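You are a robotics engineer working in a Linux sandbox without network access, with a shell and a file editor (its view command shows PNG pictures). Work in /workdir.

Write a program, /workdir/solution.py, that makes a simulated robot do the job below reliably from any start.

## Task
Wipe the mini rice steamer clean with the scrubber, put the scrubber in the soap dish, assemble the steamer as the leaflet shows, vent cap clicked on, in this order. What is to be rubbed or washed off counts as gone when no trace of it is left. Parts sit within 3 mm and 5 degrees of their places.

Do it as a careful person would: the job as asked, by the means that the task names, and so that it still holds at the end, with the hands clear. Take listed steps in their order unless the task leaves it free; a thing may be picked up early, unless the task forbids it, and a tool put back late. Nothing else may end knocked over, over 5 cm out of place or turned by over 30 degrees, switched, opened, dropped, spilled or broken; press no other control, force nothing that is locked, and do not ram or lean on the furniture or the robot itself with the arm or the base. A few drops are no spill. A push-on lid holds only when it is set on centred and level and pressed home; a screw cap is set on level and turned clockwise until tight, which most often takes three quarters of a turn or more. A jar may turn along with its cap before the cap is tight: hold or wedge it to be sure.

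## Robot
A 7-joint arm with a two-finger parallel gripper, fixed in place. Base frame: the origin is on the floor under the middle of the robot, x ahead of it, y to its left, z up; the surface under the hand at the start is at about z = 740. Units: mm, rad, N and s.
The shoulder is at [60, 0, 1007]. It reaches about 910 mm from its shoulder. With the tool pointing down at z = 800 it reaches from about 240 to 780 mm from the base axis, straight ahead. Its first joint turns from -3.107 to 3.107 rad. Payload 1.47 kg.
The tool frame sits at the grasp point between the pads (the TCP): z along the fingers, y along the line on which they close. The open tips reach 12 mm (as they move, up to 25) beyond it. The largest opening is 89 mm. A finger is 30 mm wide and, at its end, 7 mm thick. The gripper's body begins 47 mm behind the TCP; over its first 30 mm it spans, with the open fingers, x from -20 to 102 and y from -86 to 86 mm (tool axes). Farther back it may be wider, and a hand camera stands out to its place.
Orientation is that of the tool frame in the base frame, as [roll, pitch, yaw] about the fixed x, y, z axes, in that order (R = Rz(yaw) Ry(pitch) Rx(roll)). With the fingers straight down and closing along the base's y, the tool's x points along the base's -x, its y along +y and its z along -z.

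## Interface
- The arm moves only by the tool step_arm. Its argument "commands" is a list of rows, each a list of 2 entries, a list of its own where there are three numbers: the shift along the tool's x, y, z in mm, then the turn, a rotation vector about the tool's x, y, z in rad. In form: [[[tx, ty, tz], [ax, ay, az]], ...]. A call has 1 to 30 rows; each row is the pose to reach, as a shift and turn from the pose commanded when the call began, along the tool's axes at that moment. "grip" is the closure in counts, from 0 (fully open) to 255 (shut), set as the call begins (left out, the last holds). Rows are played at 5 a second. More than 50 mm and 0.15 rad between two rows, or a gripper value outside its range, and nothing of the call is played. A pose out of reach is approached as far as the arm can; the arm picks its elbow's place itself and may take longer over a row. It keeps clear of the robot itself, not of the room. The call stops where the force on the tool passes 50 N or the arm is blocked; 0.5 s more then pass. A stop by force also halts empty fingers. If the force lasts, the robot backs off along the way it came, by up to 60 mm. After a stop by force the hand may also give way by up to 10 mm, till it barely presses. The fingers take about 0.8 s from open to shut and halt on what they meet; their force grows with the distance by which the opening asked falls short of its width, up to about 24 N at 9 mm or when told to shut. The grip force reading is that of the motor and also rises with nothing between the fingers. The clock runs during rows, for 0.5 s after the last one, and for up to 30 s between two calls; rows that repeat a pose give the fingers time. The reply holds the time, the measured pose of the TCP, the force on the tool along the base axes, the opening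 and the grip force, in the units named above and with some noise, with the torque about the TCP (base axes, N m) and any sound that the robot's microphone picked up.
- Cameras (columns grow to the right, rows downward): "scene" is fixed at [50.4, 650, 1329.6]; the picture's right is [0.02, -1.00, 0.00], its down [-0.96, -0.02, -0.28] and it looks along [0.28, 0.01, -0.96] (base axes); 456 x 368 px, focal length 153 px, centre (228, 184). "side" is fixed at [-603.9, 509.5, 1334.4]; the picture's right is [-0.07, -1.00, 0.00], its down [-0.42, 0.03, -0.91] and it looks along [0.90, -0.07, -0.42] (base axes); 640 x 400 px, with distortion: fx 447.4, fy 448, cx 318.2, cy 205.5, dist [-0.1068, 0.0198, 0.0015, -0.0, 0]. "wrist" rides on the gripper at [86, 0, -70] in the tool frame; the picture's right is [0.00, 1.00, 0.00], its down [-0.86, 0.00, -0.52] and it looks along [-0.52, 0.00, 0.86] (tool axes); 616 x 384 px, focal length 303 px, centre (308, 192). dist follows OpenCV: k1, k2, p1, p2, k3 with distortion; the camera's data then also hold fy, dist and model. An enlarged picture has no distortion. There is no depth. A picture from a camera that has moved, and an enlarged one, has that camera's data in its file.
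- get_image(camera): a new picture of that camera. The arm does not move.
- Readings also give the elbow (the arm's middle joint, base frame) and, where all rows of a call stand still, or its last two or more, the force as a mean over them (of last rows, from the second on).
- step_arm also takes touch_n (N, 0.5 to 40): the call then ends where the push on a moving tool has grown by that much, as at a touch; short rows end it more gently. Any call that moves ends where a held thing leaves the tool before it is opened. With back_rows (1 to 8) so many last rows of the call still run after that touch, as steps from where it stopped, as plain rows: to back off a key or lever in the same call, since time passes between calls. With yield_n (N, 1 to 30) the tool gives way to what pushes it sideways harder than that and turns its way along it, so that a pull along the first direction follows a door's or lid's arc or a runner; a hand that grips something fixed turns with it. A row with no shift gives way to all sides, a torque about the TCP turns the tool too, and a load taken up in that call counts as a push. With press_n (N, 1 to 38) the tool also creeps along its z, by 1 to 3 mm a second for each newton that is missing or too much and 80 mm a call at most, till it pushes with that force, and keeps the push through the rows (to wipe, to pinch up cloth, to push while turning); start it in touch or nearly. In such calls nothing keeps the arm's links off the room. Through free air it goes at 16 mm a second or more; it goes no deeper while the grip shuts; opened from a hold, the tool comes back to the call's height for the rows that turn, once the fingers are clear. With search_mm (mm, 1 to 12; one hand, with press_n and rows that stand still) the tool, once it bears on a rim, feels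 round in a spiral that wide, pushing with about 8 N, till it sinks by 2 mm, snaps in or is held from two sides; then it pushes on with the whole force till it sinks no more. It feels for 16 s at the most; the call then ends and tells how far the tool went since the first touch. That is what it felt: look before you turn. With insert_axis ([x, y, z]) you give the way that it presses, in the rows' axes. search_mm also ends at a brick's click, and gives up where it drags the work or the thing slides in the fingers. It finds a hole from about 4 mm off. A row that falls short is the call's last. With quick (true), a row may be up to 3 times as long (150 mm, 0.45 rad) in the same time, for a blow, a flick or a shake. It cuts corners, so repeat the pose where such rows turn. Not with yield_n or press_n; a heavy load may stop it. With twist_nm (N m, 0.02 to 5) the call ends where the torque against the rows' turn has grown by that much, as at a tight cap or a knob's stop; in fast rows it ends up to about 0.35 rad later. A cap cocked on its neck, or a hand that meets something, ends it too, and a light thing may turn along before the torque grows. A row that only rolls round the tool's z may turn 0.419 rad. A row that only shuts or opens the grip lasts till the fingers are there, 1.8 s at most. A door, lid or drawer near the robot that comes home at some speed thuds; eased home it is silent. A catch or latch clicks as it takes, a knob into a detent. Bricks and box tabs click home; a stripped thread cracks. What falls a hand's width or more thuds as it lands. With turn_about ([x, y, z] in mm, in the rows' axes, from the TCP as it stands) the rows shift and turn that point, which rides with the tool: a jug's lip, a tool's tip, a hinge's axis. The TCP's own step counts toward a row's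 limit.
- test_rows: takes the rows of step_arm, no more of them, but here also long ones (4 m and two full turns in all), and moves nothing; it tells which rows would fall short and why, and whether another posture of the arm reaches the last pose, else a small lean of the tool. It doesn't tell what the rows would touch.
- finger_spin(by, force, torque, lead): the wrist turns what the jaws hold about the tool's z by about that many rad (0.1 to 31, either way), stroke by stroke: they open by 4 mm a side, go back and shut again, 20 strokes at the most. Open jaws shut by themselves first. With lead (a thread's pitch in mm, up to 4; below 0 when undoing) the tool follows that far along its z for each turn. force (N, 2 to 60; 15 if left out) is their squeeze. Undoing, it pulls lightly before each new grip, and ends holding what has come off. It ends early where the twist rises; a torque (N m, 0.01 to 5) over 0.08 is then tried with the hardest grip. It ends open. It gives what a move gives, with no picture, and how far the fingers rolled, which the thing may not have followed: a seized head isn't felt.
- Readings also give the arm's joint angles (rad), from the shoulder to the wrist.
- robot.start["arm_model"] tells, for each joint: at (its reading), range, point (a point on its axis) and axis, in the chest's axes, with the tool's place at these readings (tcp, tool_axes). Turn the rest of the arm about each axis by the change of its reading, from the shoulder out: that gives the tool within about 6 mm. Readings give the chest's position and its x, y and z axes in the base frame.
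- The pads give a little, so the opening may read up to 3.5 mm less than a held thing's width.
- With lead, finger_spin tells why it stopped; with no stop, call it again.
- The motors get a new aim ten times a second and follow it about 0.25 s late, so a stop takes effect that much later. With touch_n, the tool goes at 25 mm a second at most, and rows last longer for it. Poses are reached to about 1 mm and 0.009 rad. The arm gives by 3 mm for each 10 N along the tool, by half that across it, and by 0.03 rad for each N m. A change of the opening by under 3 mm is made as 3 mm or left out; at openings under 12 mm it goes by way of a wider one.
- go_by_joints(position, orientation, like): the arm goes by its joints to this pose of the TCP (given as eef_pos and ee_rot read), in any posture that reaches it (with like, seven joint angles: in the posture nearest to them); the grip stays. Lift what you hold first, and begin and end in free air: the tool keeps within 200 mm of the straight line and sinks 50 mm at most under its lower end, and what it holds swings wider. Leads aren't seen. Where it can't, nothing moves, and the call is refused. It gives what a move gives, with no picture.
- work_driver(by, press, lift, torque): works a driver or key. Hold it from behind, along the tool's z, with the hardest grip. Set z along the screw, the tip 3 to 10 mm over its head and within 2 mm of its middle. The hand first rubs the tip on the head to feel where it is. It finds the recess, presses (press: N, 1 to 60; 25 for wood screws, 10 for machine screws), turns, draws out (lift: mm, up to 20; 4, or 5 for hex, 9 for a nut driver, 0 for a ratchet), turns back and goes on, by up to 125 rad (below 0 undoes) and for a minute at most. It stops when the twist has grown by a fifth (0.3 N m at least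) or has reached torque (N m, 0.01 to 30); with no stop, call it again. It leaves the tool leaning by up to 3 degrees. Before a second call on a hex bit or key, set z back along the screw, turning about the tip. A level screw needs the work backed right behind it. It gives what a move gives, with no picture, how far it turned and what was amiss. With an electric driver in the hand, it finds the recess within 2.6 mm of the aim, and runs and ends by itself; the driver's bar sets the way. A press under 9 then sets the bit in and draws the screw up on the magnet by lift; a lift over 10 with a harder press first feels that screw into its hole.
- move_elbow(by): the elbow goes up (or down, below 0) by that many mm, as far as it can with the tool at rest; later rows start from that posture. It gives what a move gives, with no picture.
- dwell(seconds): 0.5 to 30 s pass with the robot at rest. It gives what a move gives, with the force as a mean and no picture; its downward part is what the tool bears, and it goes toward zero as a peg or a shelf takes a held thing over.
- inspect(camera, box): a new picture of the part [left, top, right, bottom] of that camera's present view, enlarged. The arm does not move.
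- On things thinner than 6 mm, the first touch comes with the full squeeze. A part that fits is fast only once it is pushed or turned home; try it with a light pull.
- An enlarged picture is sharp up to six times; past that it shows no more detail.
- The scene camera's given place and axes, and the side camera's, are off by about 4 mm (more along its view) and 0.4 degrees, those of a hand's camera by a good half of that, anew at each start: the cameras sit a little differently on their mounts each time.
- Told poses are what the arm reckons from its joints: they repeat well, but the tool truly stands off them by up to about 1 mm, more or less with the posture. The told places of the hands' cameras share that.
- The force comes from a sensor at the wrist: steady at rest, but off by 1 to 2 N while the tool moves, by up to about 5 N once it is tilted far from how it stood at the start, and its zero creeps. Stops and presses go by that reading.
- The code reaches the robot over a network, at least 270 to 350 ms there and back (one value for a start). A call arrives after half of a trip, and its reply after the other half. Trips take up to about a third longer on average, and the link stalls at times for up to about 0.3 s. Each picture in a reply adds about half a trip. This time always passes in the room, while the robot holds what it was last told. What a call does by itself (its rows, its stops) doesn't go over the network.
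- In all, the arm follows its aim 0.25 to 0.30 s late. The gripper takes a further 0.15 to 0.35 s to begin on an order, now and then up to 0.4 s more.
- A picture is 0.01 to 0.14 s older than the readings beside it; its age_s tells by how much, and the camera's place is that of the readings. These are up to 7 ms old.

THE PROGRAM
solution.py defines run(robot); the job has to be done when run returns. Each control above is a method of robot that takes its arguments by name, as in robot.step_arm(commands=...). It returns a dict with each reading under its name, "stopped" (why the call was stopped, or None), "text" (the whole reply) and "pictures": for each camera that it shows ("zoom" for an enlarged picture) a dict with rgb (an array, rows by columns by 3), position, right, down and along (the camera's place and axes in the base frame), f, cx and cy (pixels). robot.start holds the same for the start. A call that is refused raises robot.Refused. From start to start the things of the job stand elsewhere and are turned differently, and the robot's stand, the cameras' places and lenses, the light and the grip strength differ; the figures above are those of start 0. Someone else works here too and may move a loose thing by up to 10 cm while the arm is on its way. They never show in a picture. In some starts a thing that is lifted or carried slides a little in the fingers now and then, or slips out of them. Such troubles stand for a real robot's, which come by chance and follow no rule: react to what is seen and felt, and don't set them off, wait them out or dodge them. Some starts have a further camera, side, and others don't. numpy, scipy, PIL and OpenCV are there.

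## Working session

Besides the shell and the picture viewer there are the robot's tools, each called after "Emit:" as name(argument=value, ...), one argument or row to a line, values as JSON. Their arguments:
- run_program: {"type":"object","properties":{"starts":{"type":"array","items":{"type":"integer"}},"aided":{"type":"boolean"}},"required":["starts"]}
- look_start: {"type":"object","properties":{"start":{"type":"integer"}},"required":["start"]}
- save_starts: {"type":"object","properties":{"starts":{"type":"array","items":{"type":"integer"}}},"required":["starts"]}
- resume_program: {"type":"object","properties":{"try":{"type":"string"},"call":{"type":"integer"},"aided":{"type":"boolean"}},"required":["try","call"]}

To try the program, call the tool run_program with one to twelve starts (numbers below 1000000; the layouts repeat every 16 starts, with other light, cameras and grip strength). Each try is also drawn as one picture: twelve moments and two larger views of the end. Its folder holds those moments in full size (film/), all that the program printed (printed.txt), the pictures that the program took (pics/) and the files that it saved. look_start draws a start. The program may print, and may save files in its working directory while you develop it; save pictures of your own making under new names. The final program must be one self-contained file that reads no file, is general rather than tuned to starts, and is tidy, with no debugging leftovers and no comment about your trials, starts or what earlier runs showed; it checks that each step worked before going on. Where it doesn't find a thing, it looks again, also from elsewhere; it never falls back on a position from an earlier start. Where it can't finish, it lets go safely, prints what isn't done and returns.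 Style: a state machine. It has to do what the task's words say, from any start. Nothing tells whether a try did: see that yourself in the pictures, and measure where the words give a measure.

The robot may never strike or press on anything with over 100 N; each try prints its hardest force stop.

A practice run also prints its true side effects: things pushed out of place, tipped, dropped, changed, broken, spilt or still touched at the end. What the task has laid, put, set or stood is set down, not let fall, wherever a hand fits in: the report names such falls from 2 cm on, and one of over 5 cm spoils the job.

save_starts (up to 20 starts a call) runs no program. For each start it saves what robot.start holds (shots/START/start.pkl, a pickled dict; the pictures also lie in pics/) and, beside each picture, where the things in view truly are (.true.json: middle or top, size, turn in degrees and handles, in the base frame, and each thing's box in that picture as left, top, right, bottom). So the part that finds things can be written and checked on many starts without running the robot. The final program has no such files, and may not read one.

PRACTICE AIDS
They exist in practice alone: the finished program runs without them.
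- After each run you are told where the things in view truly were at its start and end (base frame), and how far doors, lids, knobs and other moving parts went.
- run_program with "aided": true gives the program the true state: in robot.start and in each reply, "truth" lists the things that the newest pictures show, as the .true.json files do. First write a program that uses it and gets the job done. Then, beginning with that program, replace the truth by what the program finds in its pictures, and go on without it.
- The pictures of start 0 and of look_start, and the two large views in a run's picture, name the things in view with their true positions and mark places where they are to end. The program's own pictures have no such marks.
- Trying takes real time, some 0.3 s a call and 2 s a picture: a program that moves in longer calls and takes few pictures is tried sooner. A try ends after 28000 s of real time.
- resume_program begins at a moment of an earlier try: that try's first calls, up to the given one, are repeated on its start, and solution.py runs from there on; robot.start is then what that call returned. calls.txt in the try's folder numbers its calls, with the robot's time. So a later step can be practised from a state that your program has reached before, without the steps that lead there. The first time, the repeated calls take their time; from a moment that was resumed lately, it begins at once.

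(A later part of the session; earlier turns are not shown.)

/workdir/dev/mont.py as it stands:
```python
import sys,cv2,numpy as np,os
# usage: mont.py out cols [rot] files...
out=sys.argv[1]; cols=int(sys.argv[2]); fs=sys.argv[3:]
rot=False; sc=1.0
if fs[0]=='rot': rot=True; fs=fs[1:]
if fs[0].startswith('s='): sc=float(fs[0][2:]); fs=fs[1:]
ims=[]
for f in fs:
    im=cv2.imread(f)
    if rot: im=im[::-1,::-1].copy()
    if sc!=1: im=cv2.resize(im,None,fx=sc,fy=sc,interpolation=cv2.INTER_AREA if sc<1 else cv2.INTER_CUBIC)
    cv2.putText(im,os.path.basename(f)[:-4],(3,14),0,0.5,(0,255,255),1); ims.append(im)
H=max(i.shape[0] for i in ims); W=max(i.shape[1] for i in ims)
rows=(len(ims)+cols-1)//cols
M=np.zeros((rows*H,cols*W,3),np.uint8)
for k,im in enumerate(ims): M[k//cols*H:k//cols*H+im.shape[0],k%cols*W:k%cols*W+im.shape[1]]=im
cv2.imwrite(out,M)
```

View /workdir/runs/050_start205000/film.png

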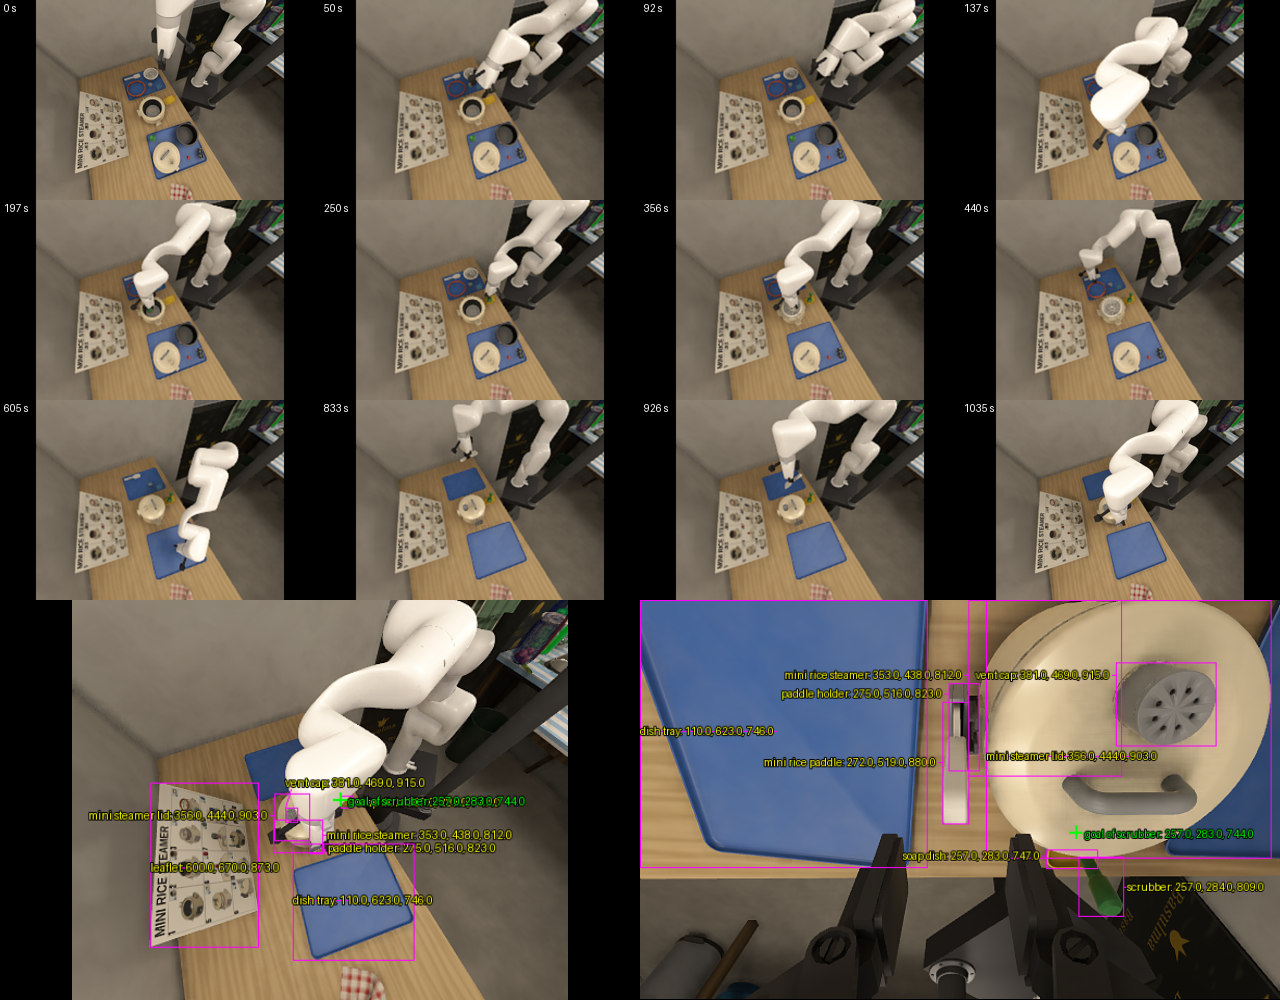

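```bash
cd /workdir; d=runs/050_start205000; grep -n "left the tool" $d/calls.txt | head; wc -l $d/calls.txt; awk 'NR>=185 && NR<=290' $d/calls.txt | cut -c1-150 | head -120; ls $d/pics | grep -v json | tr '\n' ' '
```

```text
553 runs/050_start205000/calls.txt
185 373.7 s get_image
186 375.8 s step_arm
187 377.1 s dwell
188 379.4 s step_arm
189 381.1 s step_arm
190 383.7 s step_arm
191 386.0 s step_arm
192 387.4 s dwell
193 387.7 s get_image
194 391.5 s step_arm
195 394.2 s step_arm
196 395.9 s step_arm
197 397.2 s dwell
198 397.6 s inspect
199 399.2 s step_arm
200 400.6 s dwell
201 401.1 s get_image
202 402.4 s step_arm
203 403.8 s dwell
204 405.6 s step_arm
205 407.9 s step_arm
206 409.2 s dwell
207 411.5 s step_arm
208 414.2 s step_arm
209 417.0 s step_arm
210 419.7 s step_arm
211 421.0 s dwell
212 421.4 s get_image
213 425.1 s step_arm
214 427.3 s step_arm
215 429.0 s step_arm
216 430.1 s step_arm
217 431.4 s dwell
218 431.8 s inspect
219 433.4 s step_arm
220 434.8 s dwell
221 435.1 s get_image
222 436.4 s step_arm
223 437.8 s dwell
224 438.8 s step_arm
225 440.1 s dwell
226 442.0 s step_arm
227 444.3 s step_arm
228 445.6 s dwell
229 447.9 s step_arm
230 450.6 s step_arm
231 453.2 s step_arm
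232 455.7 s step_arm
233 457.0 s dwell
234 457.3 s get_image
235 461.3 s step_arm
236 463.7 s step_arm
237 465.4 s step_arm
238 466.7 s dwell
239 467.0 s inspect
240 469.7 s step_arm
241 471.4 s step_arm
242 473.9 s step_arm
243 475.3 s step_arm
244 476.6 s dwell
245 477.0 s inspect
246 478.7 s step_arm
247 480.0 s dwell
248 480.4 s get_image
249 482.7 s step_arm
250 484.7 s step_arm
251 486.6 s step_arm
252 487.9 s dwell
253 488.2 s get_image
254 491.0 s step_arm
255 493.8 s step_arm
256 494.9 s step_arm
257 496.3 s dwell
258 496.7 s inspect
259 497.2 s get_image
260 499.1 s step_arm
261 500.4 s dwell
262 500.7 s get_image
263 501.4 s get_image
264 504.0 s step_arm
265 506.2 s step_arm
266 507.5 s step_arm
267 508.9 s dwell
268 509.2 s inspect
269 511.6 s step_arm
270 513.6 s step_arm
271 515.5 s step_arm
272 516.8 s dwell
273 517.1 s inspect
274 518.8 s step_arm
275 520.2 s dwell
276 520.5 s get_image
277 523.2 s step_arm
278 525.5 s step_arm
279 527.1 s step_arm
280 528.5 s dwell
281 528.8 s get_image
282 532.4 s step_arm
283 534.0 s move_elbow
284 539.2 s step_arm
285 540.3 s step_arm
286 541.6 s dwell
287 541.9 s inspect
288 542.5 s get_image
289 544.4 s step_arm
290 545.7 s dwell
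000_scene.png 000_side.png 000_wrist.png 004_wrist.png 009_wrist.png 013_wrist.png 018_wrist.png 022_wrist.png 026_wrist.png 027_zoom.png 031_wrist.png 036_wrist.png 037_zoom.png 042_wrist.png 046_wrist.png 051_wrist.png 058_zoom.png 061_zoom.png 067_zoom.png 073_zoom.png 074_zoom.png 079_zoom.png 093_zoom.png 094_zoom.png 099_zoom.png 113_zoom.png 114_zoom.png 118_zoom.png 119_zoom.png 123_zoom.png 124_zoom.png 134_zoom.png 140_zoom.png 144_zoom.png 149_wrist.png 155_zoom.png 156_wrist.png 159_wrist.png 160_zoom.png 171_zoom.png 178_zoom.png 181_wrist.png 186_wrist.png 192_zoom.png 193_wrist.png 196_wrist.png 197_zoom.png 202_zoom.png 209_zoom.png 212_wrist.png 217_wrist.png 226_wrist.png 232_zoom.png 235_wrist.png 247_wrist.png 253_zoom.png 256_wrist.png 270_wrist.png 276_zoom.png 282_zoom.png 285_wrist.png 290_wrist.png 296_zoom.png 297_wrist.png 300_wrist.png 301_wrist.png 306_zoom.png 312_zoom.png 315_wrist.png 320_wrist.png 326_zoom.png 327_wrist.png 331_wrist.png 332_zoom.png 339_zoom.png 344_zoom.png 348_zoom.png 354_wrist.png 359_zoom.png 362_zoom.png 370_zoom.png 375_zoom.png 376_zoom.png 379_zoom.png 380_wrist.png 385_zoom.png 391_zoom.png 394_zoom.png 401_zoom.png 406_zoom.png 407_zoom.png 410_zoom.png 411_zoom.png 428_zoom.png 431_zoom.png 439_zoom.png 444_zoom.png 445_zoom.png 448_zoom.png 449_zoom.png 454_zoom.png 463_zoom.png 466_zoom.png 471_zoom.png 476_zoom.png 477_zoom.png 480_zoom.png 481_zoom.png 487_zoom.png 494_zoom.png 497_zoom.png 502_wrist.png 508_wrist.png 517_zoom.png 520_zoom.png 525_wrist.png 535_zoom.png 536_wrist.png 539_wrist.png 540_zoom.png 545_wrist.png 553_wrist.png 559_zoom.png 562_zoom.png 571_wrist.png 579_zoom.png 580_zoom.png 583_zoom.png 586_zoom.png 587_zoom.png 604_zoom.png 
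```

```bash
cd /workdir; d=runs/050_start205000/pics; rm -f v/a.png; python dev/mont.py v/a.png 4 s=0.5 $d/226_wrist.png $d/232_zoom.png $d/235_wrist.png $d/247_wrist.png $d/253_zoom.png $d/256_wrist.png $d/270_wrist.png $d/276_zoom.png $d/282_zoom.png $d/285_wrist.png $d/290_wrist.png $d/296_zoom.png $d/297_wrist.png $d/300_wrist.png $d/301_wrist.png $d/306_zoom.png $d/312_zoom.png $d/315_wrist.png $d/320_wrist.png $d/326_zoom.png $d/327_wrist.png $d/331_wrist.png $d/332_zoom.png $d/339_zoom.png
```

```text
(no output)
```

View /workdir/v/a.png

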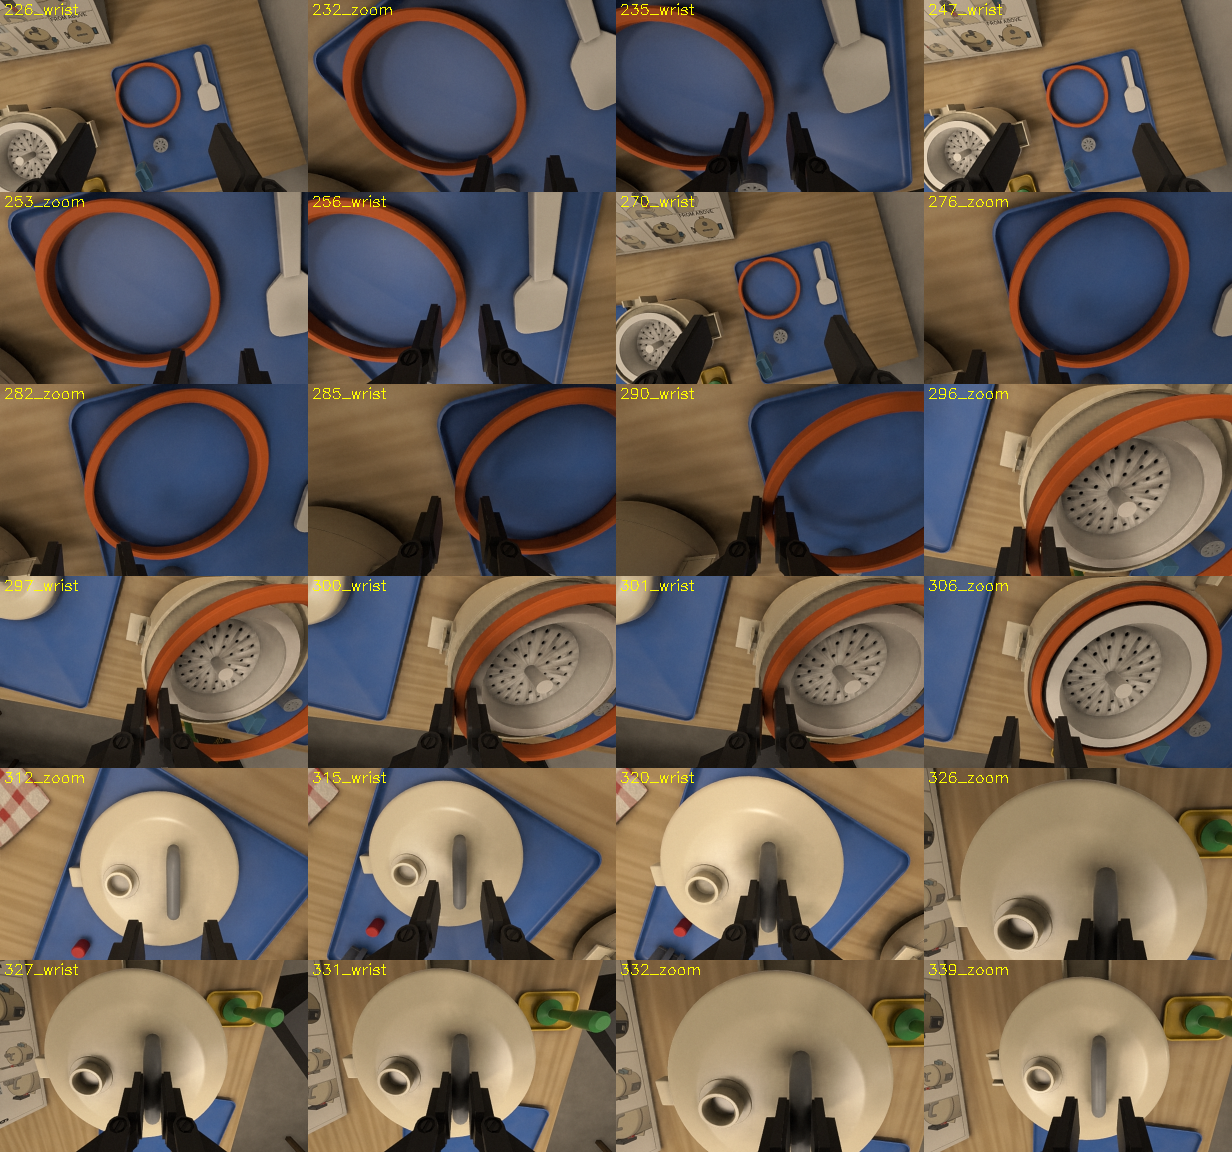

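```bash
cd /workdir; sed -n 1,620p solution.py | cut -c1-130 | head -c 29000
```

```text
"""Wipes the mini rice steamer, puts the scrubber in the soap dish and assembles the steamer.

Every thing is found by fitting its shape to pictures from the wrist's camera. Each part is
measured again before it is taken, while it is held and after it is let go, and it is lowered
by touch. The steps are the states of Job, at the end of this file.
"""

import contextlib
import dataclasses
import enum
import functools
import itertools
import re

import cv2
import numpy as np
from scipy.ndimage import median_filter
from scipy.spatial import ConvexHull
from scipy.spatial.transform import Rotation

# ---------------------------------------------------------------------------------------
# Geometry. Lengths are in mm, angles in rad, and a pose is a 4 x 4 matrix.
# ---------------------------------------------------------------------------------------

PI = np.pi
UP = np.array([0.0, 0.0, 1.0])


def wrap(angle):
    return (angle + PI) % (2 * PI) - PI


def unit(v):
    return v / np.maximum(np.linalg.norm(v, axis=-1, keepdims=True), 1e-9)


def heading(v):
    return np.arctan2(v[1], v[0])


def level(angle):
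    """The level unit vector with that heading."""
    return np.array([np.cos(angle), np.sin(angle), 0.0])


def pose(position=(0, 0, 0), turn=(0, 0, 0)):
    T = np.eye(4)
    T[:3, :3] = Rotation.from_rotvec(turn).as_matrix()
    T[:3, 3] = position
    return T


def upright(position, yaw=0.0):
    return pose(position, UP * yaw)


def inverse(T):
    out = np.eye(4)
    out[:3, :3] = T[:3, :3].T
    out[:3, 3] = -T[:3, :3].T @ T[:3, 3]
    return out


def apply(T, points):
    return np.asarray(points, float) @ T[:3, :3].T + T[:3, 3]


def turn_of(T):
    return Rotation.from_matrix(T[:3, :3]).as_rotvec()


def shifted(T, by):
    return pose(by) @ T


def raised(T, by):
    return shifted(T, UP * by)


def backed(tool, by):
    """The tool's pose raised within the plane of its pads."""
    way = UP - tool[:3, 1] * tool[2, 1]
    return shifted(tool, way * by / way[2])


def yaw_of(T):
    return heading(T[:3, 0])


def tilt_of(T):
    return np.arccos(np.clip(T[2, 2], -1, 1))


def swing(a, b):
    """The shortest turn that takes the unit vector a to b."""
    axis = np.cross(a, b)
    return unit(axis) * np.arctan2(np.linalg.norm(axis), a @ b)


def tipping(T):
    """The turn by which a pose is tipped off the nearest one with an axis upright."""
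    axis = T[:3, np.abs(T[2, :3]).argmax()]
    return swing(UP, axis * np.sign(axis[2]))


def tool_pose(position, yaw, lean=(0, 0, 0)):
    """Fingers down and the camera's side toward yaw, then turned by the level vector lean."""
    return pose(position, lean) @ pose(turn=UP * yaw) @ pose(turn=(PI, 0, 0))


def lean_and_yaw(tool):
    lean = swing(-UP, tool[:3, 2])
    return lean, yaw_of(pose(turn=-lean) @ tool)


def lean_toward(direction, angle):
    """The lean that points the fingers toward that heading by that angle."""
    return np.cross(level(direction), UP) * angle


def distance(a, b):
    return np.linalg.norm(a[:3, 3] - b[:3, 3])


def angle_between(a, b):
    return np.linalg.norm(turn_of(inverse(a) @ b))


def line(start, end, step):
    """Poses that lead straight from one pose to another, step mm apart at most."""
    shift, turn = end[:3, 3] - start[:3, 3], turn_of(inverse(start) @ end)
    count = int(max(np.linalg.norm(shift) / step, np.linalg.norm(turn) / 0.09)) + 1
    shares = np.arange(1, count + 1) / count
    return [shifted(start, shift * share) @ pose(turn=turn * share) for share in shares]


# ---------------------------------------------------------------------------------------
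# The shapes of the things. Each has its origin in the middle of its foot, z up.
# ---------------------------------------------------------------------------------------

def circle(radius, z, at=(0, 0)):
    angles = np.linspace(0, 2 * PI, 72 if radius > 30 else 36, endpoint=False)
    return np.c_[at[0] + radius * np.cos(angles), at[1] + radius * np.sin(angles),
                 np.full(len(angles), z)]


def lathe(*profile, at=(0, 0)):
    """The points of a round body, from its (radius, z) pairs."""
    return np.vstack([circle(radius, z, at) for radius, z in profile])


def rectangle(x0, x1, y0, y1, z):
    return np.array([[x0, y0, z], [x1, y0, z], [x1, y1, z], [x0, y1, z]], float)


def block(x0, x1, y0, y1, z0, z1):
    return np.vstack([rectangle(x0, x1, y0, y1, z0), rectangle(x0, x1, y0, y1, z1)])


def rounded(half_x, half_y, radius, z):
    points = circle(radius, z)
    quadrant = np.sign(np.roll(points, -1, 0) + points)[:, :2]
    points[:, :2] += quadrant * [half_x - radius, half_y - radius]
    return points


def slab(half_outline, thickness):
    """A flat upright piece, from the (y, z) pairs of half of its outline."""
    return np.array([[x * thickness / 2, side * y, z] for y, z in half_outline
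                     for side in (1, -1) for x in (1, -1)])


def ball(centre, radius):
    rings = [(radius * np.cos(a), radius * np.sin(a)) for a in np.radians(range(-75, 90, 30))]
    return lathe(*rings)[::3] + centre


class Solid:
    """A convex body. If opaque it hides what lies behind it; if outlined its outline shows."""

    def __init__(self, *points, outlined=True, opaque=True):
        points = np.vstack(points)
        hull = ConvexHull(points)
        self.points, self.faces = points[hull.vertices], points[hull.simplices]
        self.planes = np.unique(hull.equations.round(4), axis=0)
        self.outlined, self.opaque = outlined, opaque

    def hides(self, points, eye, margin):
        """Which points cannot be seen from eye, with the body grown by margin."""
        if not self.opaque:
            return np.zeros(len(points), bool)
        a = points @ self.planes[:, :3].T + self.planes[:, 3] - margin
        b = self.planes[:, :3] @ eye + self.planes[:, 3] - margin
        t = a / np.where(np.abs(a - b) < 1e-9, 1e-9, a - b)
        enter = np.where(a > b, t, 0).max(axis=1)
        leave = np.where(a < b, t, 1).min(axis=1)
        return np.maximum(enter, 0) < np.minimum(leave, 1)

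    def distances(self, points):
        return (points @ self.planes[:, :3].T + self.planes[:, 3]).max(axis=1)

    def skin(self):
        """Points all over the surface, some 6 mm apart."""
        a, b, c = self.faces.transpose(1, 0, 2)
        areas = np.linalg.norm(np.cross(b - a, c - a), axis=1) / 2
        chance = np.random.default_rng(0)
        chosen = chance.choice(len(areas), int(areas.sum() / 36), p=areas / areas.sum())
        weights = chance.dirichlet(np.ones(3), len(chosen))
        return np.vstack([self.points, np.einsum('nk,nkx->nx', weights, self.faces[chosen])])


def bulk(*points):
    """A body whose outline is too soft or too faint to go by."""
    return Solid(*points, outlined=False)


def wall(inner, outer, z0, z1):
    """A ring wall, in convex pieces."""
    rings = [circle(radius, z)[::6] for radius in (inner / np.cos(PI / 12), outer) for z in (z0, z1)]
    return [bulk(*[ring[[i - 1, i]] for ring in rings]) for i in range(12)]


class Rim:
    """A sharp closed edge. With a window, it shows only through that other loop; with near,
    only on the side toward the camera. bright is 1 or -1 where its inner side is the brighter
    or the darker one."""

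    def __init__(self, points, bright=0, window=None, near=False):
        self.points, self.bright, self.window, self.near = points, bright, window, near


class Shape:
    """spots: for each colour, points that show it. symmetry: how often the shape repeats in a
    turn (0: round). shade: what a change of brightness counts at its edges, beside one of hue.
    hollow: the radius of the opening in its top. lies: whether it rests on its side.
    lookalike: another pose, in its own frame, in which most of its edges are the same."""

    def __init__(self, name, solids, rims=(), spots=None, symmetry=0, shade=0.5, hollow=0, lies=False,
                 lookalike=None):
        self.name, self.solids, self.rims, self.hollow = name, solids, rims, hollow
        self.spots = {colour: np.array(points, float) for colour, points in (spots or {}).items()}
        self.symmetry, self.shade, self.lookalike = symmetry, shade, lookalike
        self.points = np.vstack([solid.points for solid in solids])
        self.radius = np.hypot(self.points[:, 0], self.points[:, 1]).max()
        self.height = self.points[:, 2].max()
        self.size = max(self.radius, self.height / 2)
        self.middle = UP * self.height / 2
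        rest = pose(turn=(0, lies * PI / 2, 0)) @ pose(-self.middle)
        self.rest = raised(rest, -apply(rest, self.points)[:, 2].min())

    def skin(self):
        points = np.vstack([solid.skin() for solid in self.solids if solid.opaque])
        return points[np.hypot(points[:, 0], points[:, 1]) >= self.hollow]


DECK_Z, PLATE_Z = 120.5, 45.2
WELL_RADIUS, PLATE_RADIUS = 69.5, 55.8

# The steamer's x points to the pocket for the drip cup, its y to the fork for the lid's tab.
STEAMER = Shape(
    'steamer',
    [bulk(lathe((80, 6), (91, 30), (91, DECK_Z - 1))),
     bulk(block(89, 124.3, -29.8, 29.8, 55.5, 78.7)),
     bulk(block(-30, 30, -99, -85, 25, 85)),
     Solid(block(-118.5, -94, -19.5, 19.5, 53.3, 55.5)),
     Solid(block(-102.3, -98.9, -10.8, 10.8, 55.5, 87.9), rectangle(-101.5, -100.5, -6.2, 6.2, 96.1)),
     bulk(block(-18.5, -13, 93.3, 106, 112, 138)), bulk(block(13, 18.5, 93.3, 106, 112, 138))],
    [Rim(circle(WELL_RADIUS, DECK_Z), -1), Rim(circle(91.7, 126.1)),
     Rim(rectangle(-18.5, -15.9, 93.3, 106, 143.2), 1), Rim(rectangle(15.9, 18.5, 93.3, 106, 143.2), 1),
     Rim(rectangle(94.1, 121.7, -27, 27, 78.7), -1), Rim(rectangle(85, 124.3, -29.8, 29.8, 78.7), 1)],
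    {'cream': circle(79, DECK_Z)[::6], 'dark': circle(64, DECK_Z)[::6]},
    symmetry=1, shade=0.8, hollow=WELL_RADIUS)

SCRUBBER = Shape(
    'scrubber',
    [Solid(lathe((8, 86.5), (11.8, 91.9), (11.8, 124.6), (8.1, 129.3))),
     Solid(lathe((8, 26), (8, 87.5))),
     Solid(lathe((22.7, 0), (22.9, 13), (22.9, 18.7), (8, 30)))],
    spots={'green': [(0, 0, z) for z in (35, 65, 100, 115, 128)]}, shade=0.25)

DISH = Shape(
    'soap dish', [Solid(rounded(52.5, 32.1, 16.5, 0), rounded(55, 35.1, 16.5, 12.4))],
    spots={'yellow': [(x, y, 6) for x in (-40, 0, 40) for y in (-20, 20)]}, symmetry=2, shade=0.2)

POT = Shape(
    'pot', [bulk(lathe((58, 0), (67, 9), (67, 84))), Solid(lathe((73.6, 84.1), (73.6, 86.4)))],
    [Rim(circle(64.8, 86.4), -1)],
    {'dark': lathe((69, 86.4), (50, 86.4), (25, 86.4))[::9]}, shade=0.8, hollow=64.8)

BASKET = Shape(
    'basket', [Solid(lathe((72.8, 31.9), (72.8, 34.4))), bulk(lathe((50, 0), (62, 32)))],
    [Rim(circle(60.4, 34.4), -1), Rim(circle(7.9, 34.4), 1)],
    {'white': np.vstack([circle(66.5, 34.4)[::6], [(0, 0, 34.4)]])}, shade=0.8, hollow=60.4)

RING = Shape(
    'sealing ring',
    [Solid(lathe((83.7, 0), (85.4, 1.7), (85.4, 14.4), (83.7, 16.1)), opaque=False),
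     *wall(77, 84.5, 1, 15)],
    [Rim(circle(76.2, 14), window=circle(76.3, 1.8)), Rim(circle(76.2, 1.8), window=circle(76.3, 14))],
    {'orange': circle(80.8, 14)[::6]}, shade=0.2)

# The lid's y points to its tab.
SOCKET, HANDLE_Y = (0, 41.9), -16.4
LID = Shape(
    'lid',
    [Solid(lathe((92, 5.2), (91.7, 15.5), (89, 20.2), (82, 24), (70, 27), (40, 30.5), (5, 31.5))),
     Solid(block(-11.6, 11.6, 88, 105.2, 5.8, 12.8)),
     Solid(*[ball((side * x, HANDLE_Y, z), 6.8) for x, z in ((24, 56.5), (31, 49), (34.5, 32))
             for side in (1, -1)]),
     bulk(lathe((14.3, 28), (14.3, 40.3), at=SOCKET))],
    [Rim(circle(11.5, 40.6, SOCKET), -1), Rim(circle(14.3, 40.6, SOCKET), 1)],
    {'cream': lathe((80, 24), (58, 28))[::6]}, symmetry=1, shade=0.7)

VALVE = Shape(
    'valve', [Solid(lathe((7.8, 0), (9.22, 1.4), (9.22, 19.3), (7.9, 20.6)))],
    spots={'red': [(0, 0, 10), (3, 0, 18), (-3, 0, 18)]}, shade=0.2)

CAP = Shape(
    'vent cap', [Solid(lathe((18.9, 0), (18.9, 26.6)))], [Rim(circle(18.9, 26.6))],
    {'grey': circle(15, 26.6)[::6]})

CUP = Shape(
    'drip cup', [Solid(rounded(11.3, 25.1, 4.4, 1), rounded(10, 23, 4.4, 0), rounded(12.9, 25.8, 4.4, 47.8))],
    [Rim(rounded(11.2, 24.1, 2.7, 47.8), -1, near=True), Rim(rounded(12.8, 25.7, 4.4, 47.8), 1, near=True)],
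    {'teal': [(0, y, z) for y in (-16, 0, 16) for z in (15, 32)]}, symmetry=2, shade=0.3)

# The holder's x points to its channel, which takes the steamer's rail.
HOLDER = Shape(
    'paddle holder',
    [Solid(block(-11.7, 3.15, -29.8, 29.8, 0.2, 54.9)),
     bulk(block(3.15, 11.1, 12.2, 14.9, 0.2, 54.9)), Solid(block(8.3, 11.1, 5.5, 14.9, 0.2, 54.9)),
     bulk(block(3.15, 11.1, -14.9, -12.2, 0.2, 54.9)), Solid(block(8.3, 11.1, -14.9, -5.5, 0.2, 54.9))],
    [Rim(rectangle(-8.7, 0.4, -27, 27, 54.9), -1),
     Rim(rectangle(-11.7, 3.15, -29.8, 29.8, 54.9), 1, near=True),
     Rim(rectangle(8.3, 11.1, 5.5, 14.9, 54.9), 1, near=True),
     Rim(rectangle(8.3, 11.1, -14.9, -5.5, 54.9), 1, near=True)],
    {'slate': [(-4, y, z) for y in (-20, 0, 20) for z in (30, 52)]}, symmetry=1, shade=0.7,
    lookalike=upright((-8.55, 0, 0), PI))

# The paddle stands on the tip of its blade, as it does in the holder.
PADDLE = Shape(
    'paddle',
    [Solid(slab([(13.7, 0.5), (17.6, 2.3), (21.3, 5.8), (24.7, 10), (24.7, 57.6), (8, 74.6)], 4.9)),
     Solid(slab([(8, 71.9), (9.7, 151.6), (8.2, 156.6), (4.7, 159.6)], 9.5),
           slab([(6.2, 71.9), (7.9, 149.8), (6.4, 154.8), (2.9, 157.8)], 13.2))],
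    spots={'white': [(0, 0, 15), (0, 14, 35), (0, -14, 35)] + [(0, 0, z) for z in (55, 90, 120, 148)]},
    symmetry=2, lies=True)


def fingertip(gap):
    """How far the fingers reach beyond the TCP at an opening."""
    return 25 - 13 * (max(gap - 15, 0) / 74) ** 2.3


@functools.cache
def hand(gap, whole=True):
    """The gripper in the tool's frame, or its fingers alone."""
    tip, y = fingertip(gap), gap / 2
    knuckle_y, knuckle_z = 53 + 0.39 * gap, -35 - 0.38 * gap
    solids = []
    for side in ([1, 1, 1], [1, -1, 1]):
        solids += [
            bulk(block(-15, 15, y, y + 6.5, tip - 42, tip) * side),
            bulk(rectangle(-15, 15, y + 1, y + 12.5, tip - 10) * side,
                 rectangle(-15, 15, y + 1, y + 14, tip - 30) * side),
            bulk(rectangle(-15, 15, y + 1, y + 14, tip - 30) * side,
                 block(-15, 15, y + 2, y + 22, tip - 50, tip - 38) * side),
            bulk(rectangle(-9, 9, y + 2, y + 22, tip - 38) * side, rectangle(-9, 9, 20, 50, -75) * side,
                 block(-9, 9, knuckle_y - 5, knuckle_y, knuckle_z - 8, knuckle_z + 5) * side)]
    if whole:
        solids += [bulk(rectangle(-24, 24, -51, 51, -47), block(-45, 45, -60, 60, -260, -160)),
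                   bulk(block(-54, -25, -18, 18, -122, -80)),
                   bulk(block(72, 108, -14, 14, -100, -60), rectangle(30, 40, -5, 5, -130))]
    return Shape('hand', solids)


# ---------------------------------------------------------------------------------------
# Seeing: a shape's edges are projected into a picture and drawn onto the edges there.
# ---------------------------------------------------------------------------------------

# log(red / green), log(blue / green), the spread round them, the least and most brightness
COLOURS = {
    'green': (-0.65, -0.52, 0.35, 30, 999), 'yellow': (0.16, -0.90, 0.35, 70, 999),
    'orange': (0.64, -0.45, 0.38, 60, 999), 'red': (0.95, -0.04, 0.42, 45, 999),
    'teal': (-0.40, 0.18, 0.17, 45, 200), 'cream': (0.04, -0.15, 0.09, 115, 999),
    'white': (0.00, -0.06, 0.08, 110, 999), 'grey': (-0.04, 0.01, 0.12, 55, 190),
    'slate': (-0.04, 0.02, 0.16, 15, 190), 'dark': (0.00, -0.03, 0.20, 0, 105),
    'blue': (-0.38, 0.46, 0.22, 35, 999), 'wood': (0.15, -0.32, 0.13, 45, 999)}


def hues(rgb):
    log = np.log(rgb + 5)
    return np.stack([log[..., 0] - log[..., 1], log[..., 2] - log[..., 1]], axis=-1)


def likeness(rgb, colour):
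    """From 0 to 1: how well each pixel matches the named colour."""
    red, blue, spread, dimmest, brightest = COLOURS[colour]
    away = np.linalg.norm(hues(rgb) - np.float32([red, blue]), axis=-1) / spread
    if colour in ('cream', 'white'):  # in a glare, these lose their hue
        away *= rgb[..., 1] < 242
    value = rgb.max(axis=-1)
    return np.clip(2.2 - 1.7 * away, 0, 1) * (value >= dimmest) * (value <= brightest)


def white_balance(rgb):
    """Gains for red, green and blue that give the table and the trays their usual colours."""
    rgb = cv2.blur(rgb.astype(np.float32), (5, 5))[::4, ::4]
    seen = hues(rgb)[rgb.max(axis=-1) > 50]

    def near(colour, cast, within):
        return np.linalg.norm(seen - COLOURS[colour][:2] - cast, axis=1) < within

    def likelihood(cast):
        return ((near('wood', cast, 0.07).mean() + 0.01) * (near('blue', cast, 0.22).mean() + 0.01)
                * np.exp(-(cast @ cast) / 0.08))

    cast = max(np.stack(np.meshgrid(*[np.linspace(-0.3, 0.3, 13)] * 2), axis=-1).reshape(-1, 2),
               key=likelihood)
    for within in 0.12, 0.08:
        table = near('wood', cast, within)
        if table.mean() > 0.05:
            cast = np.median(seen[table], axis=0) - COLOURS['wood'][:2]
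    return np.exp(-np.float32([cast[0], 0, cast[1]]))


class View:
    """A picture, its camera's pose, and the (shape, pose) pairs known to be in the way."""

    def __init__(self, picture, camera, gains=1.0, screens=()):
        self.rgb = cv2.GaussianBlur(picture['rgb'].astype(np.float32), (0, 0), 0.8) * gains
        self.camera, self.screens = camera, list(screens)
        self.focal = picture['f']
        self.centre = np.array([picture['cx'], picture['cy']]) - 0.5

    def project(self, points):
        local = apply(inverse(self.camera), points)
        depth = np.maximum(local[..., 2], 1.0)
        return local[..., :2] / depth[..., None] * self.focal + self.centre, depth

    def on_plane(self, pixels, z):
        rays = np.c_[(np.atleast_2d(pixels) - self.centre) / self.focal,
                     np.ones(len(np.atleast_2d(pixels)))] @ self.camera[:3, :3].T
        eye = self.camera[:3, 3]
        return eye + rays * ((z - eye[2]) / np.minimum(rays[:, 2:], -1e-3))

    def shows(self, points, margin=1.5):
        pixels, depth = self.project(points)
        seen = (depth > 25) & (pixels > 3).all(1) & (pixels < np.array(self.rgb.shape[1::-1]) - 4).all(1)
        for shape, where in self.screens:
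            local = inverse(where)
            for solid in shape.solids:
                seen &= ~solid.hides(apply(local, points), apply(local, self.camera[:3, 3]), margin)
        return seen

    def sample(self, pixels, image=None):
        pixels = pixels.astype(np.float32)
        return cv2.remap(self.rgb if image is None else image, pixels[..., 0], pixels[..., 1],
                         cv2.INTER_LINEAR, borderMode=cv2.BORDER_REPLICATE)


def channels(rgb, shade):
    """Brightness, red against green and blue against both."""
    return rgb @ np.array([[shade / 3, 0.7, -0.35], [shade / 3, -0.7, -0.35],
                           [shade / 3, 0, 0.7]], np.float32)


def along_loop(loop, spacing):
    """Evenly spaced points on a closed line, and its direction at each."""
    steps = np.roll(loop, -1, 0) - loop
    lengths = np.linalg.norm(steps, axis=1)
    ends = np.cumsum(lengths)
    count = max(16, int(ends[-1] / spacing))
    at = (np.arange(count) + 0.5) * ends[-1] / count
    i = np.searchsorted(ends, at)
    directions = unit(steps[i])
    return loop[i] + directions * (at - ends[i] + lengths[i])[:, None], directions


def inside(polygon, pixels):
    polygon = polygon.astype(np.float32)
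    return np.array([cv2.pointPolygonTest(polygon, (float(u), float(v)), False) >= 0
                     for u, v in pixels])


def edges(shape, where, view, spacing=None):
    """The shape's edge points that the view should show, their directions and their signs."""
    spacing = spacing or shape.size / 18
    eye = apply(inverse(where), view.camera[:3, 3])
    parts = []
    for solid in shape.solids:
        pixels, depth = view.project(apply(where, solid.points))
        if solid.outlined and depth.min() > 5:
            order = cv2.convexHull(pixels.astype(np.float32), returnPoints=False)[:, 0]
            parts.append((*along_loop(solid.points[order], spacing), Rim(None)))
    parts += [(*along_loop(rim.points, spacing), rim) for rim in shape.rims]
    found = [np.zeros((0, 7))]
    for points, directions, rim in parts:
        if rim.window is None:
            seen = np.ones(len(points), bool)
            for solid in shape.solids:
                seen &= ~solid.hides(points, eye, -0.35)
        else:
            seen = inside(view.project(apply(where, rim.window))[0],
                          view.project(apply(where, points))[0])
        if rim.near:
            seen &= (np.cross(directions, UP) * unit(eye - points)).sum(axis=1) > 0.05
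        found.append(np.c_[points, directions, np.full(len(points), rim.bright)][seen])
    found = np.vstack(found)
    found = found[view.shows(apply(where, found[:, :3]))]
    return found[:, :3], found[:, 3:6], found[:, 6]


def normals_in(view, where, points, directions):
    """The pixels of edge points, their depths, and the normals that point out of a rim."""
    pixels, depth = view.project(apply(where, points))
    tangents = unit(view.project(apply(where, points + 0.1 * directions))[0] - pixels)
    return pixels, depth, tangents[:, ::-1] * [-1, 1]


def match(shape, where, view, reach):
    """Finds the picture's edge within reach of each of the shape's edge points.
    Gives the points, the pixels found, the normals, and which were found at all."""
    points, directions, bright = edges(shape, where, view)
    if len(points) < 8:
        return np.zeros((0, 3)), np.zeros((0, 2)), np.zeros((0, 2)), np.zeros(0, bool)
    pixels, depth, normals = normals_in(view, where, points, directions)
    span = max(2.5, reach * view.focal / np.median(depth))
    offsets = np.arange(-np.ceil(span) - 1.5, np.ceil(span) + 1.6, 0.5)
    across = pixels[:, None] + normals[:, None] * offsets[:, None]
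    aside = normals[:, None, ::-1] * [1, -1]
    profile = channels(sum(view.sample(across + k * aside) for k in (-1.5, 0, 1.5)) / 3, shape.shade)
    slope = (profile[:, 4:] - profile[:, :-4]) / 2
    strength = np.linalg.norm(slope, axis=2) * (slope[..., 0] * bright[:, None] <= 0)
    before, here, after = strength[:, :-2], strength[:, 1:-1], strength[:, 2:]
    offsets = offsets[3:-3]
    worth = np.sqrt(here) * ((here > before) & (here >= after) & (here > 2.0)) \
        * np.exp(-0.7 * (offsets / span) ** 2)
    pick = (np.arange(len(points)), worth.argmax(axis=1))
    a, b, c = before[pick], here[pick], after[pick]
    offset = offsets[pick[1]] + 0.25 * (a - c) / np.minimum(a - 2 * b + c, -1e-6)
    found = worth[pick] > 0
    return points, pixels + normals * np.where(found, offset, 0)[:, None], normals, found


class Fit:
    """A pose with the share of the edge points that agree with it, and their number."""

    def __init__(self, where, share, count):
        self.pose, self.share, self.count = where, share, count

    def good(self, share=0.6, count=25):
        return self.share >= share and self.count >= count

    def score(self):
        return (self.share - 0.3) * self.count ** 0.5


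def misses(view, where, points, targets, normals):
    """How far each point lies from its edge, in mm at the point."""
    pixels, depth = view.project(apply(where, points))
    return ((pixels - targets) * normals).sum(1) * depth / view.focal


def all_misses(views, where, matches):
    return np.concatenate([misses(view, where, points[found], targets[found], normals[found])
                           for view, (points, targets, normals, found) in zip(views, matches)])


def adjust(residuals, spread, start, scale, worth=60):
    """Robust least squares for parameters that are expected within spread of zero.
    The residuals count as that many independent ones at most."""
    x, free = start.copy(), np.flatnonzero(spread)
    for _ in range(4):
        r = residuals(x)
        J = np.stack([(residuals(x + 1e-3 * spread * (np.arange(len(x)) == i)) - r) / 1e-3
                      for i in free], axis=1)
        weights = min(1, worth / max(len(r), 1)) / (scale ** 2 * (1 + (r / scale) ** 2) ** 2)
        x[free] -= spread[free] * np.linalg.solve(
            (J.T * weights) @ J + np.eye(len(free)), (J.T * weights) @ r + x[free] / spread[free])
    return x


def fit(shape, guess, views, spread, reach, pivot=None):
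    """Refines a pose. spread: how far it may shift along and turn about the pivot's axes."""
    pivot = upright(apply(guess, shape.middle)) if pivot is None else pivot
    rest, spread = inverse(pivot) @ guess, np.array(spread, float)

    def placed(x):
        return pivot @ pose(x[:3], x[3:]) @ rest

    x = np.zeros(6)
    for within in [r for r in (reach, reach, reach / 2, reach / 4) if r > 1.2] + [1.2, 0.8]:
        matches = [match(shape, placed(x), view, within) for view in views]
        x = adjust(lambda y: all_misses(views, placed(y), matches), spread, x, max(0.35, within / 2.5))
    count = sum(len(m[0]) for m in matches)
    grain = max(np.linalg.norm(view.camera[:3, 3] - placed(x)[:3, 3]) / view.focal for view in views)
    agreeing = (np.abs(all_misses(views, placed(x), matches)) < 0.4 + 0.7 * grain).sum()
    return Fit(placed(x), agreeing / max(count, 1), count)


def turned(shape, where, turn):
    """The pose turned about the shape's middle."""
    middle = apply(where, shape.middle)
    return pose(middle, turn) @ shifted(where, -middle)


def scan(shape, guesses, view, reach, plane=((1, 0, 0), (0, 1, 0))):
    """Shifts each guess to the best place within reach in a plane; the best of them first."""
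    pixel = view.project(apply(guesses[0], shape.middle))[1] / view.focal
    step = max(reach / 8, pixel, 1.0)
    image = cv2.GaussianBlur(channels(view.rgb, shape.shade), (0, 0), 0.6 * step / pixel)
    slopes = [cv2.Sobel(image, cv2.CV_32F, *axis) * (step / pixel / 8) for axis in ((1, 0), (0, 1))]
    grid = np.arange(-(reach // step), reach // step + 1) * step
    shifts = np.stack(np.meshgrid(grid, grid), axis=-1).reshape(-1, 2) @ np.array(plane, float)
    ranked = []
    for where in guesses:
        points, directions, _ = edges(shape, where, view, min(shape.size / 9, 5))
        if len(points) < 8:
```

```bash
cd /workdir; grep -n "open(\|pickle\|truth\|imwrite\|import \|start [0-9]\|trial\|debug\|TODO" solution.py; grep -n "^class \|^def \|^    def " solution.py | sed -n 1,200p
```

```text
8:import contextlib
9:import dataclasses
10:import enum
11:import functools
12:import itertools
13:import re
15:import cv2
16:import numpy as np
17:from scipy.ndimage import median_filter
18:from scipy.spatial import ConvexHull
19:from scipy.spatial.transform import Rotation
29:def wrap(angle):
33:def unit(v):
37:def heading(v):
41:def level(angle):
46:def pose(position=(0, 0, 0), turn=(0, 0, 0)):
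53:def upright(position, yaw=0.0):
57:def inverse(T):
64:def apply(T, points):
68:def turn_of(T):
72:def shifted(T, by):
76:def raised(T, by):
80:def backed(tool, by):
86:def yaw_of(T):
90:def tilt_of(T):
94:def swing(a, b):
100:def tipping(T):
106:def tool_pose(position, yaw, lean=(0, 0, 0)):
111:def lean_and_yaw(tool):
116:def lean_toward(direction, angle):
121:def distance(a, b):
125:def angle_between(a, b):
129:def line(start, end, step):
141:def circle(radius, z, at=(0, 0)):
147:def lathe(*profile, at=(0, 0)):
152:def rectangle(x0, x1, y0, y1, z):
156:def block(x0, x1, y0, y1, z0, z1):
160:def rounded(half_x, half_y, radius, z):
167:def slab(half_outline, thickness):
173:def ball(centre, radius):
178:class Solid:
181:    def __init__(self, *points, outlined=True, opaque=True):
188:    def hides(self, points, eye, margin):
199:    def distances(self, points):
202:    def skin(self):
212:def bulk(*points):
217:def wall(inner, outer, z0, z1):
223:class Rim:
228:    def __init__(self, points, bright=0, window=None, near=False):
232:class Shape:
238:    def __init__(self, name, solids, rims=(), spots=None, symmetry=0, shade=0.5, hollow=0, lies=False,
252:    def skin(self):
351:def fingertip(gap):
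357:def hand(gap, whole=True):
392:def hues(rgb):
397:def likeness(rgb, colour):
407:def white_balance(rgb):
412:    def near(colour, cast, within):
415:    def likelihood(cast):
428:class View:
431:    def __init__(self, picture, camera, gains=1.0, screens=()):
437:    def project(self, points):
442:    def on_plane(self, pixels, z):
448:    def shows(self, points, margin=1.5):
457:    def sample(self, pixels, image=None):
463:def channels(rgb, shade):
469:def along_loop(loop, spacing):
481:def inside(polygon, pixels):
487:def edges(shape, where, view, spacing=None):
515:def normals_in(view, where, points, directions):
522:def match(shape, where, view, reach):
547:class Fit:
550:    def __init__(self, where, share, count):
553:    def good(self, share=0.6, count=25):
556:    def score(self):
560:def misses(view, where, points, targets, normals):
566:def all_misses(views, where, matches):
571:def adjust(residuals, spread, start, scale, worth=60):
585:def fit(shape, guess, views, spread, reach, pivot=None):
590:    def placed(x):
603:def turned(shape, where, turn):
609:def scan(shape, guesses, view, reach, plane=((1, 0, 0), (0, 1, 0))):
634:def colour_share(shape, where, view):
644:def candidates(shape, view, z):
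656:    def shown(image, places, offsets):
684:def share_in_view(shape, where, view):
688:def right_way_round(shape, found, view, spread, pivot=None):
695:def best_fit(shape, starts, view, spread, pivot=None):
703:def fit_resting(shape, guess, view, reach):
720:def fit_tipped(shape, guess, view, z, reach):
730:def detect(shape, view, z, tipped=False):
743:class Chain:
746:    def __init__(self, start):
759:    def azimuth(self, point):
762:    def radius(self, point):
765:    def links(self, joints):
775:    def forearm(self, joints):
780:    def solve(self, tool, joints, fixed):
794:    def posture(self, tool, margin=0.0):
805:    def drawn_in(self, tool, margin, most):
814:class Trouble(Exception):
818:class Arm:
821:    def __init__(self, robot):
825:    def note(self, reply):
833:    def has_clicked(self):
836:    def has_collided(self):
839:    def rest(self):
844:    def is_at(self, target):
847:    def play(self, poses, **options):
857:    def slide(self, target, step, **options):
861:    def follow(self, poses):
866:    def move(self, target, step=30.0):
869:    def align(self, target):
877:    def arc(self, target, joints, bend):
897:    def swing_to(self, target):
918:    def set_gap(self, gap):
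923:def camera_pose(picture):
929:class Camera:
932:    def __init__(self, robot, arm):
937:    def view_of(self, picture, screens):
941:    def wide(self, screens=(), balance=False):
948:    def close_up(self, points, margin, screens=()):
961:    def aim(self, point, away, yaw, lean):
967:    def calibrate(self, shape, guess, views):
997:class Part:
1020:    def opening(self):
1024:    def hover(self):
1028:    def variants(self):
1051:def root_of(base):
1056:def grasp_pose(point, yaw, pitch, roll, depth, gap):
1064:def lean_of(tool):
1068:def cheapest(options):
1072:class World:
1075:    def __init__(self, chain):
1083:    def note_area(self):
1088:    def others(self, *shapes):
1091:    def update(self, shape, where):
1098:    def assembly(self, root):
1110:    def top(self):
1114:    def clearance(self, mover, at, *ignored):
1125:    def forearm_room(self, joints):
1131:    def cost(self, tool, gap, lift, *ignored):
1151:    def grasps(self, part, where):
1167:    def seats(self, part):
1172:    def best_seat(self, part, held):
1185:    def best_grasp(self, part, where, then):
1202:    def pauses(self, part):
1213:    def best_pause(self, part, held, pauses):
1222:    def plan(self, part):
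1239:class State(enum.Enum):
1265:def tray_points(picture, chain, z):
1284:def stains(view, plate):
1297:def strokes(spots):
1308:class Job:
1309:    def __init__(self, robot):
1327:    def run(self):
1341:    def way_up(self, tool):
1356:    def rise(self):
1361:    def go_to(self, tool):
1371:    def go_look(self, point, away, ways):
1382:    def look_for(self, shapes, points, tipped=False):
1392:    def spot(self, shape, view, tipped):
1407:    def lookouts(self, attempt):
1413:    def calibrate(self):
1427:    def lose(self, shape, why):
1431:    def find_tipped(self, guess, view):
1441:    def give_back(self, why):
1445:    def picture_of(self, shape, where, margin):
1451:    def measure_held(self):
1478:    def measure_base(self, shape, spread):
1491:    def grips(self):
1494:    def lower(self, goal, force):
1501:    def let_go(self):
1510:    def carry_on(self):
1516:    def nearest_seat(self):
1523:    def survey(self):
1533:    def choose(self):
1547:    def search(self):
1557:    def relocate(self):
1576:    def pick(self):
1634:    def wipe(self):
1673:    def set_down(self):
1690:    def place(self):
1730:    def push(self):
1748:    def check(self):
1772:    def straighten(self):
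1792:    def recover(self):
1812:    def give_up(self):
1827:def run(robot):
```

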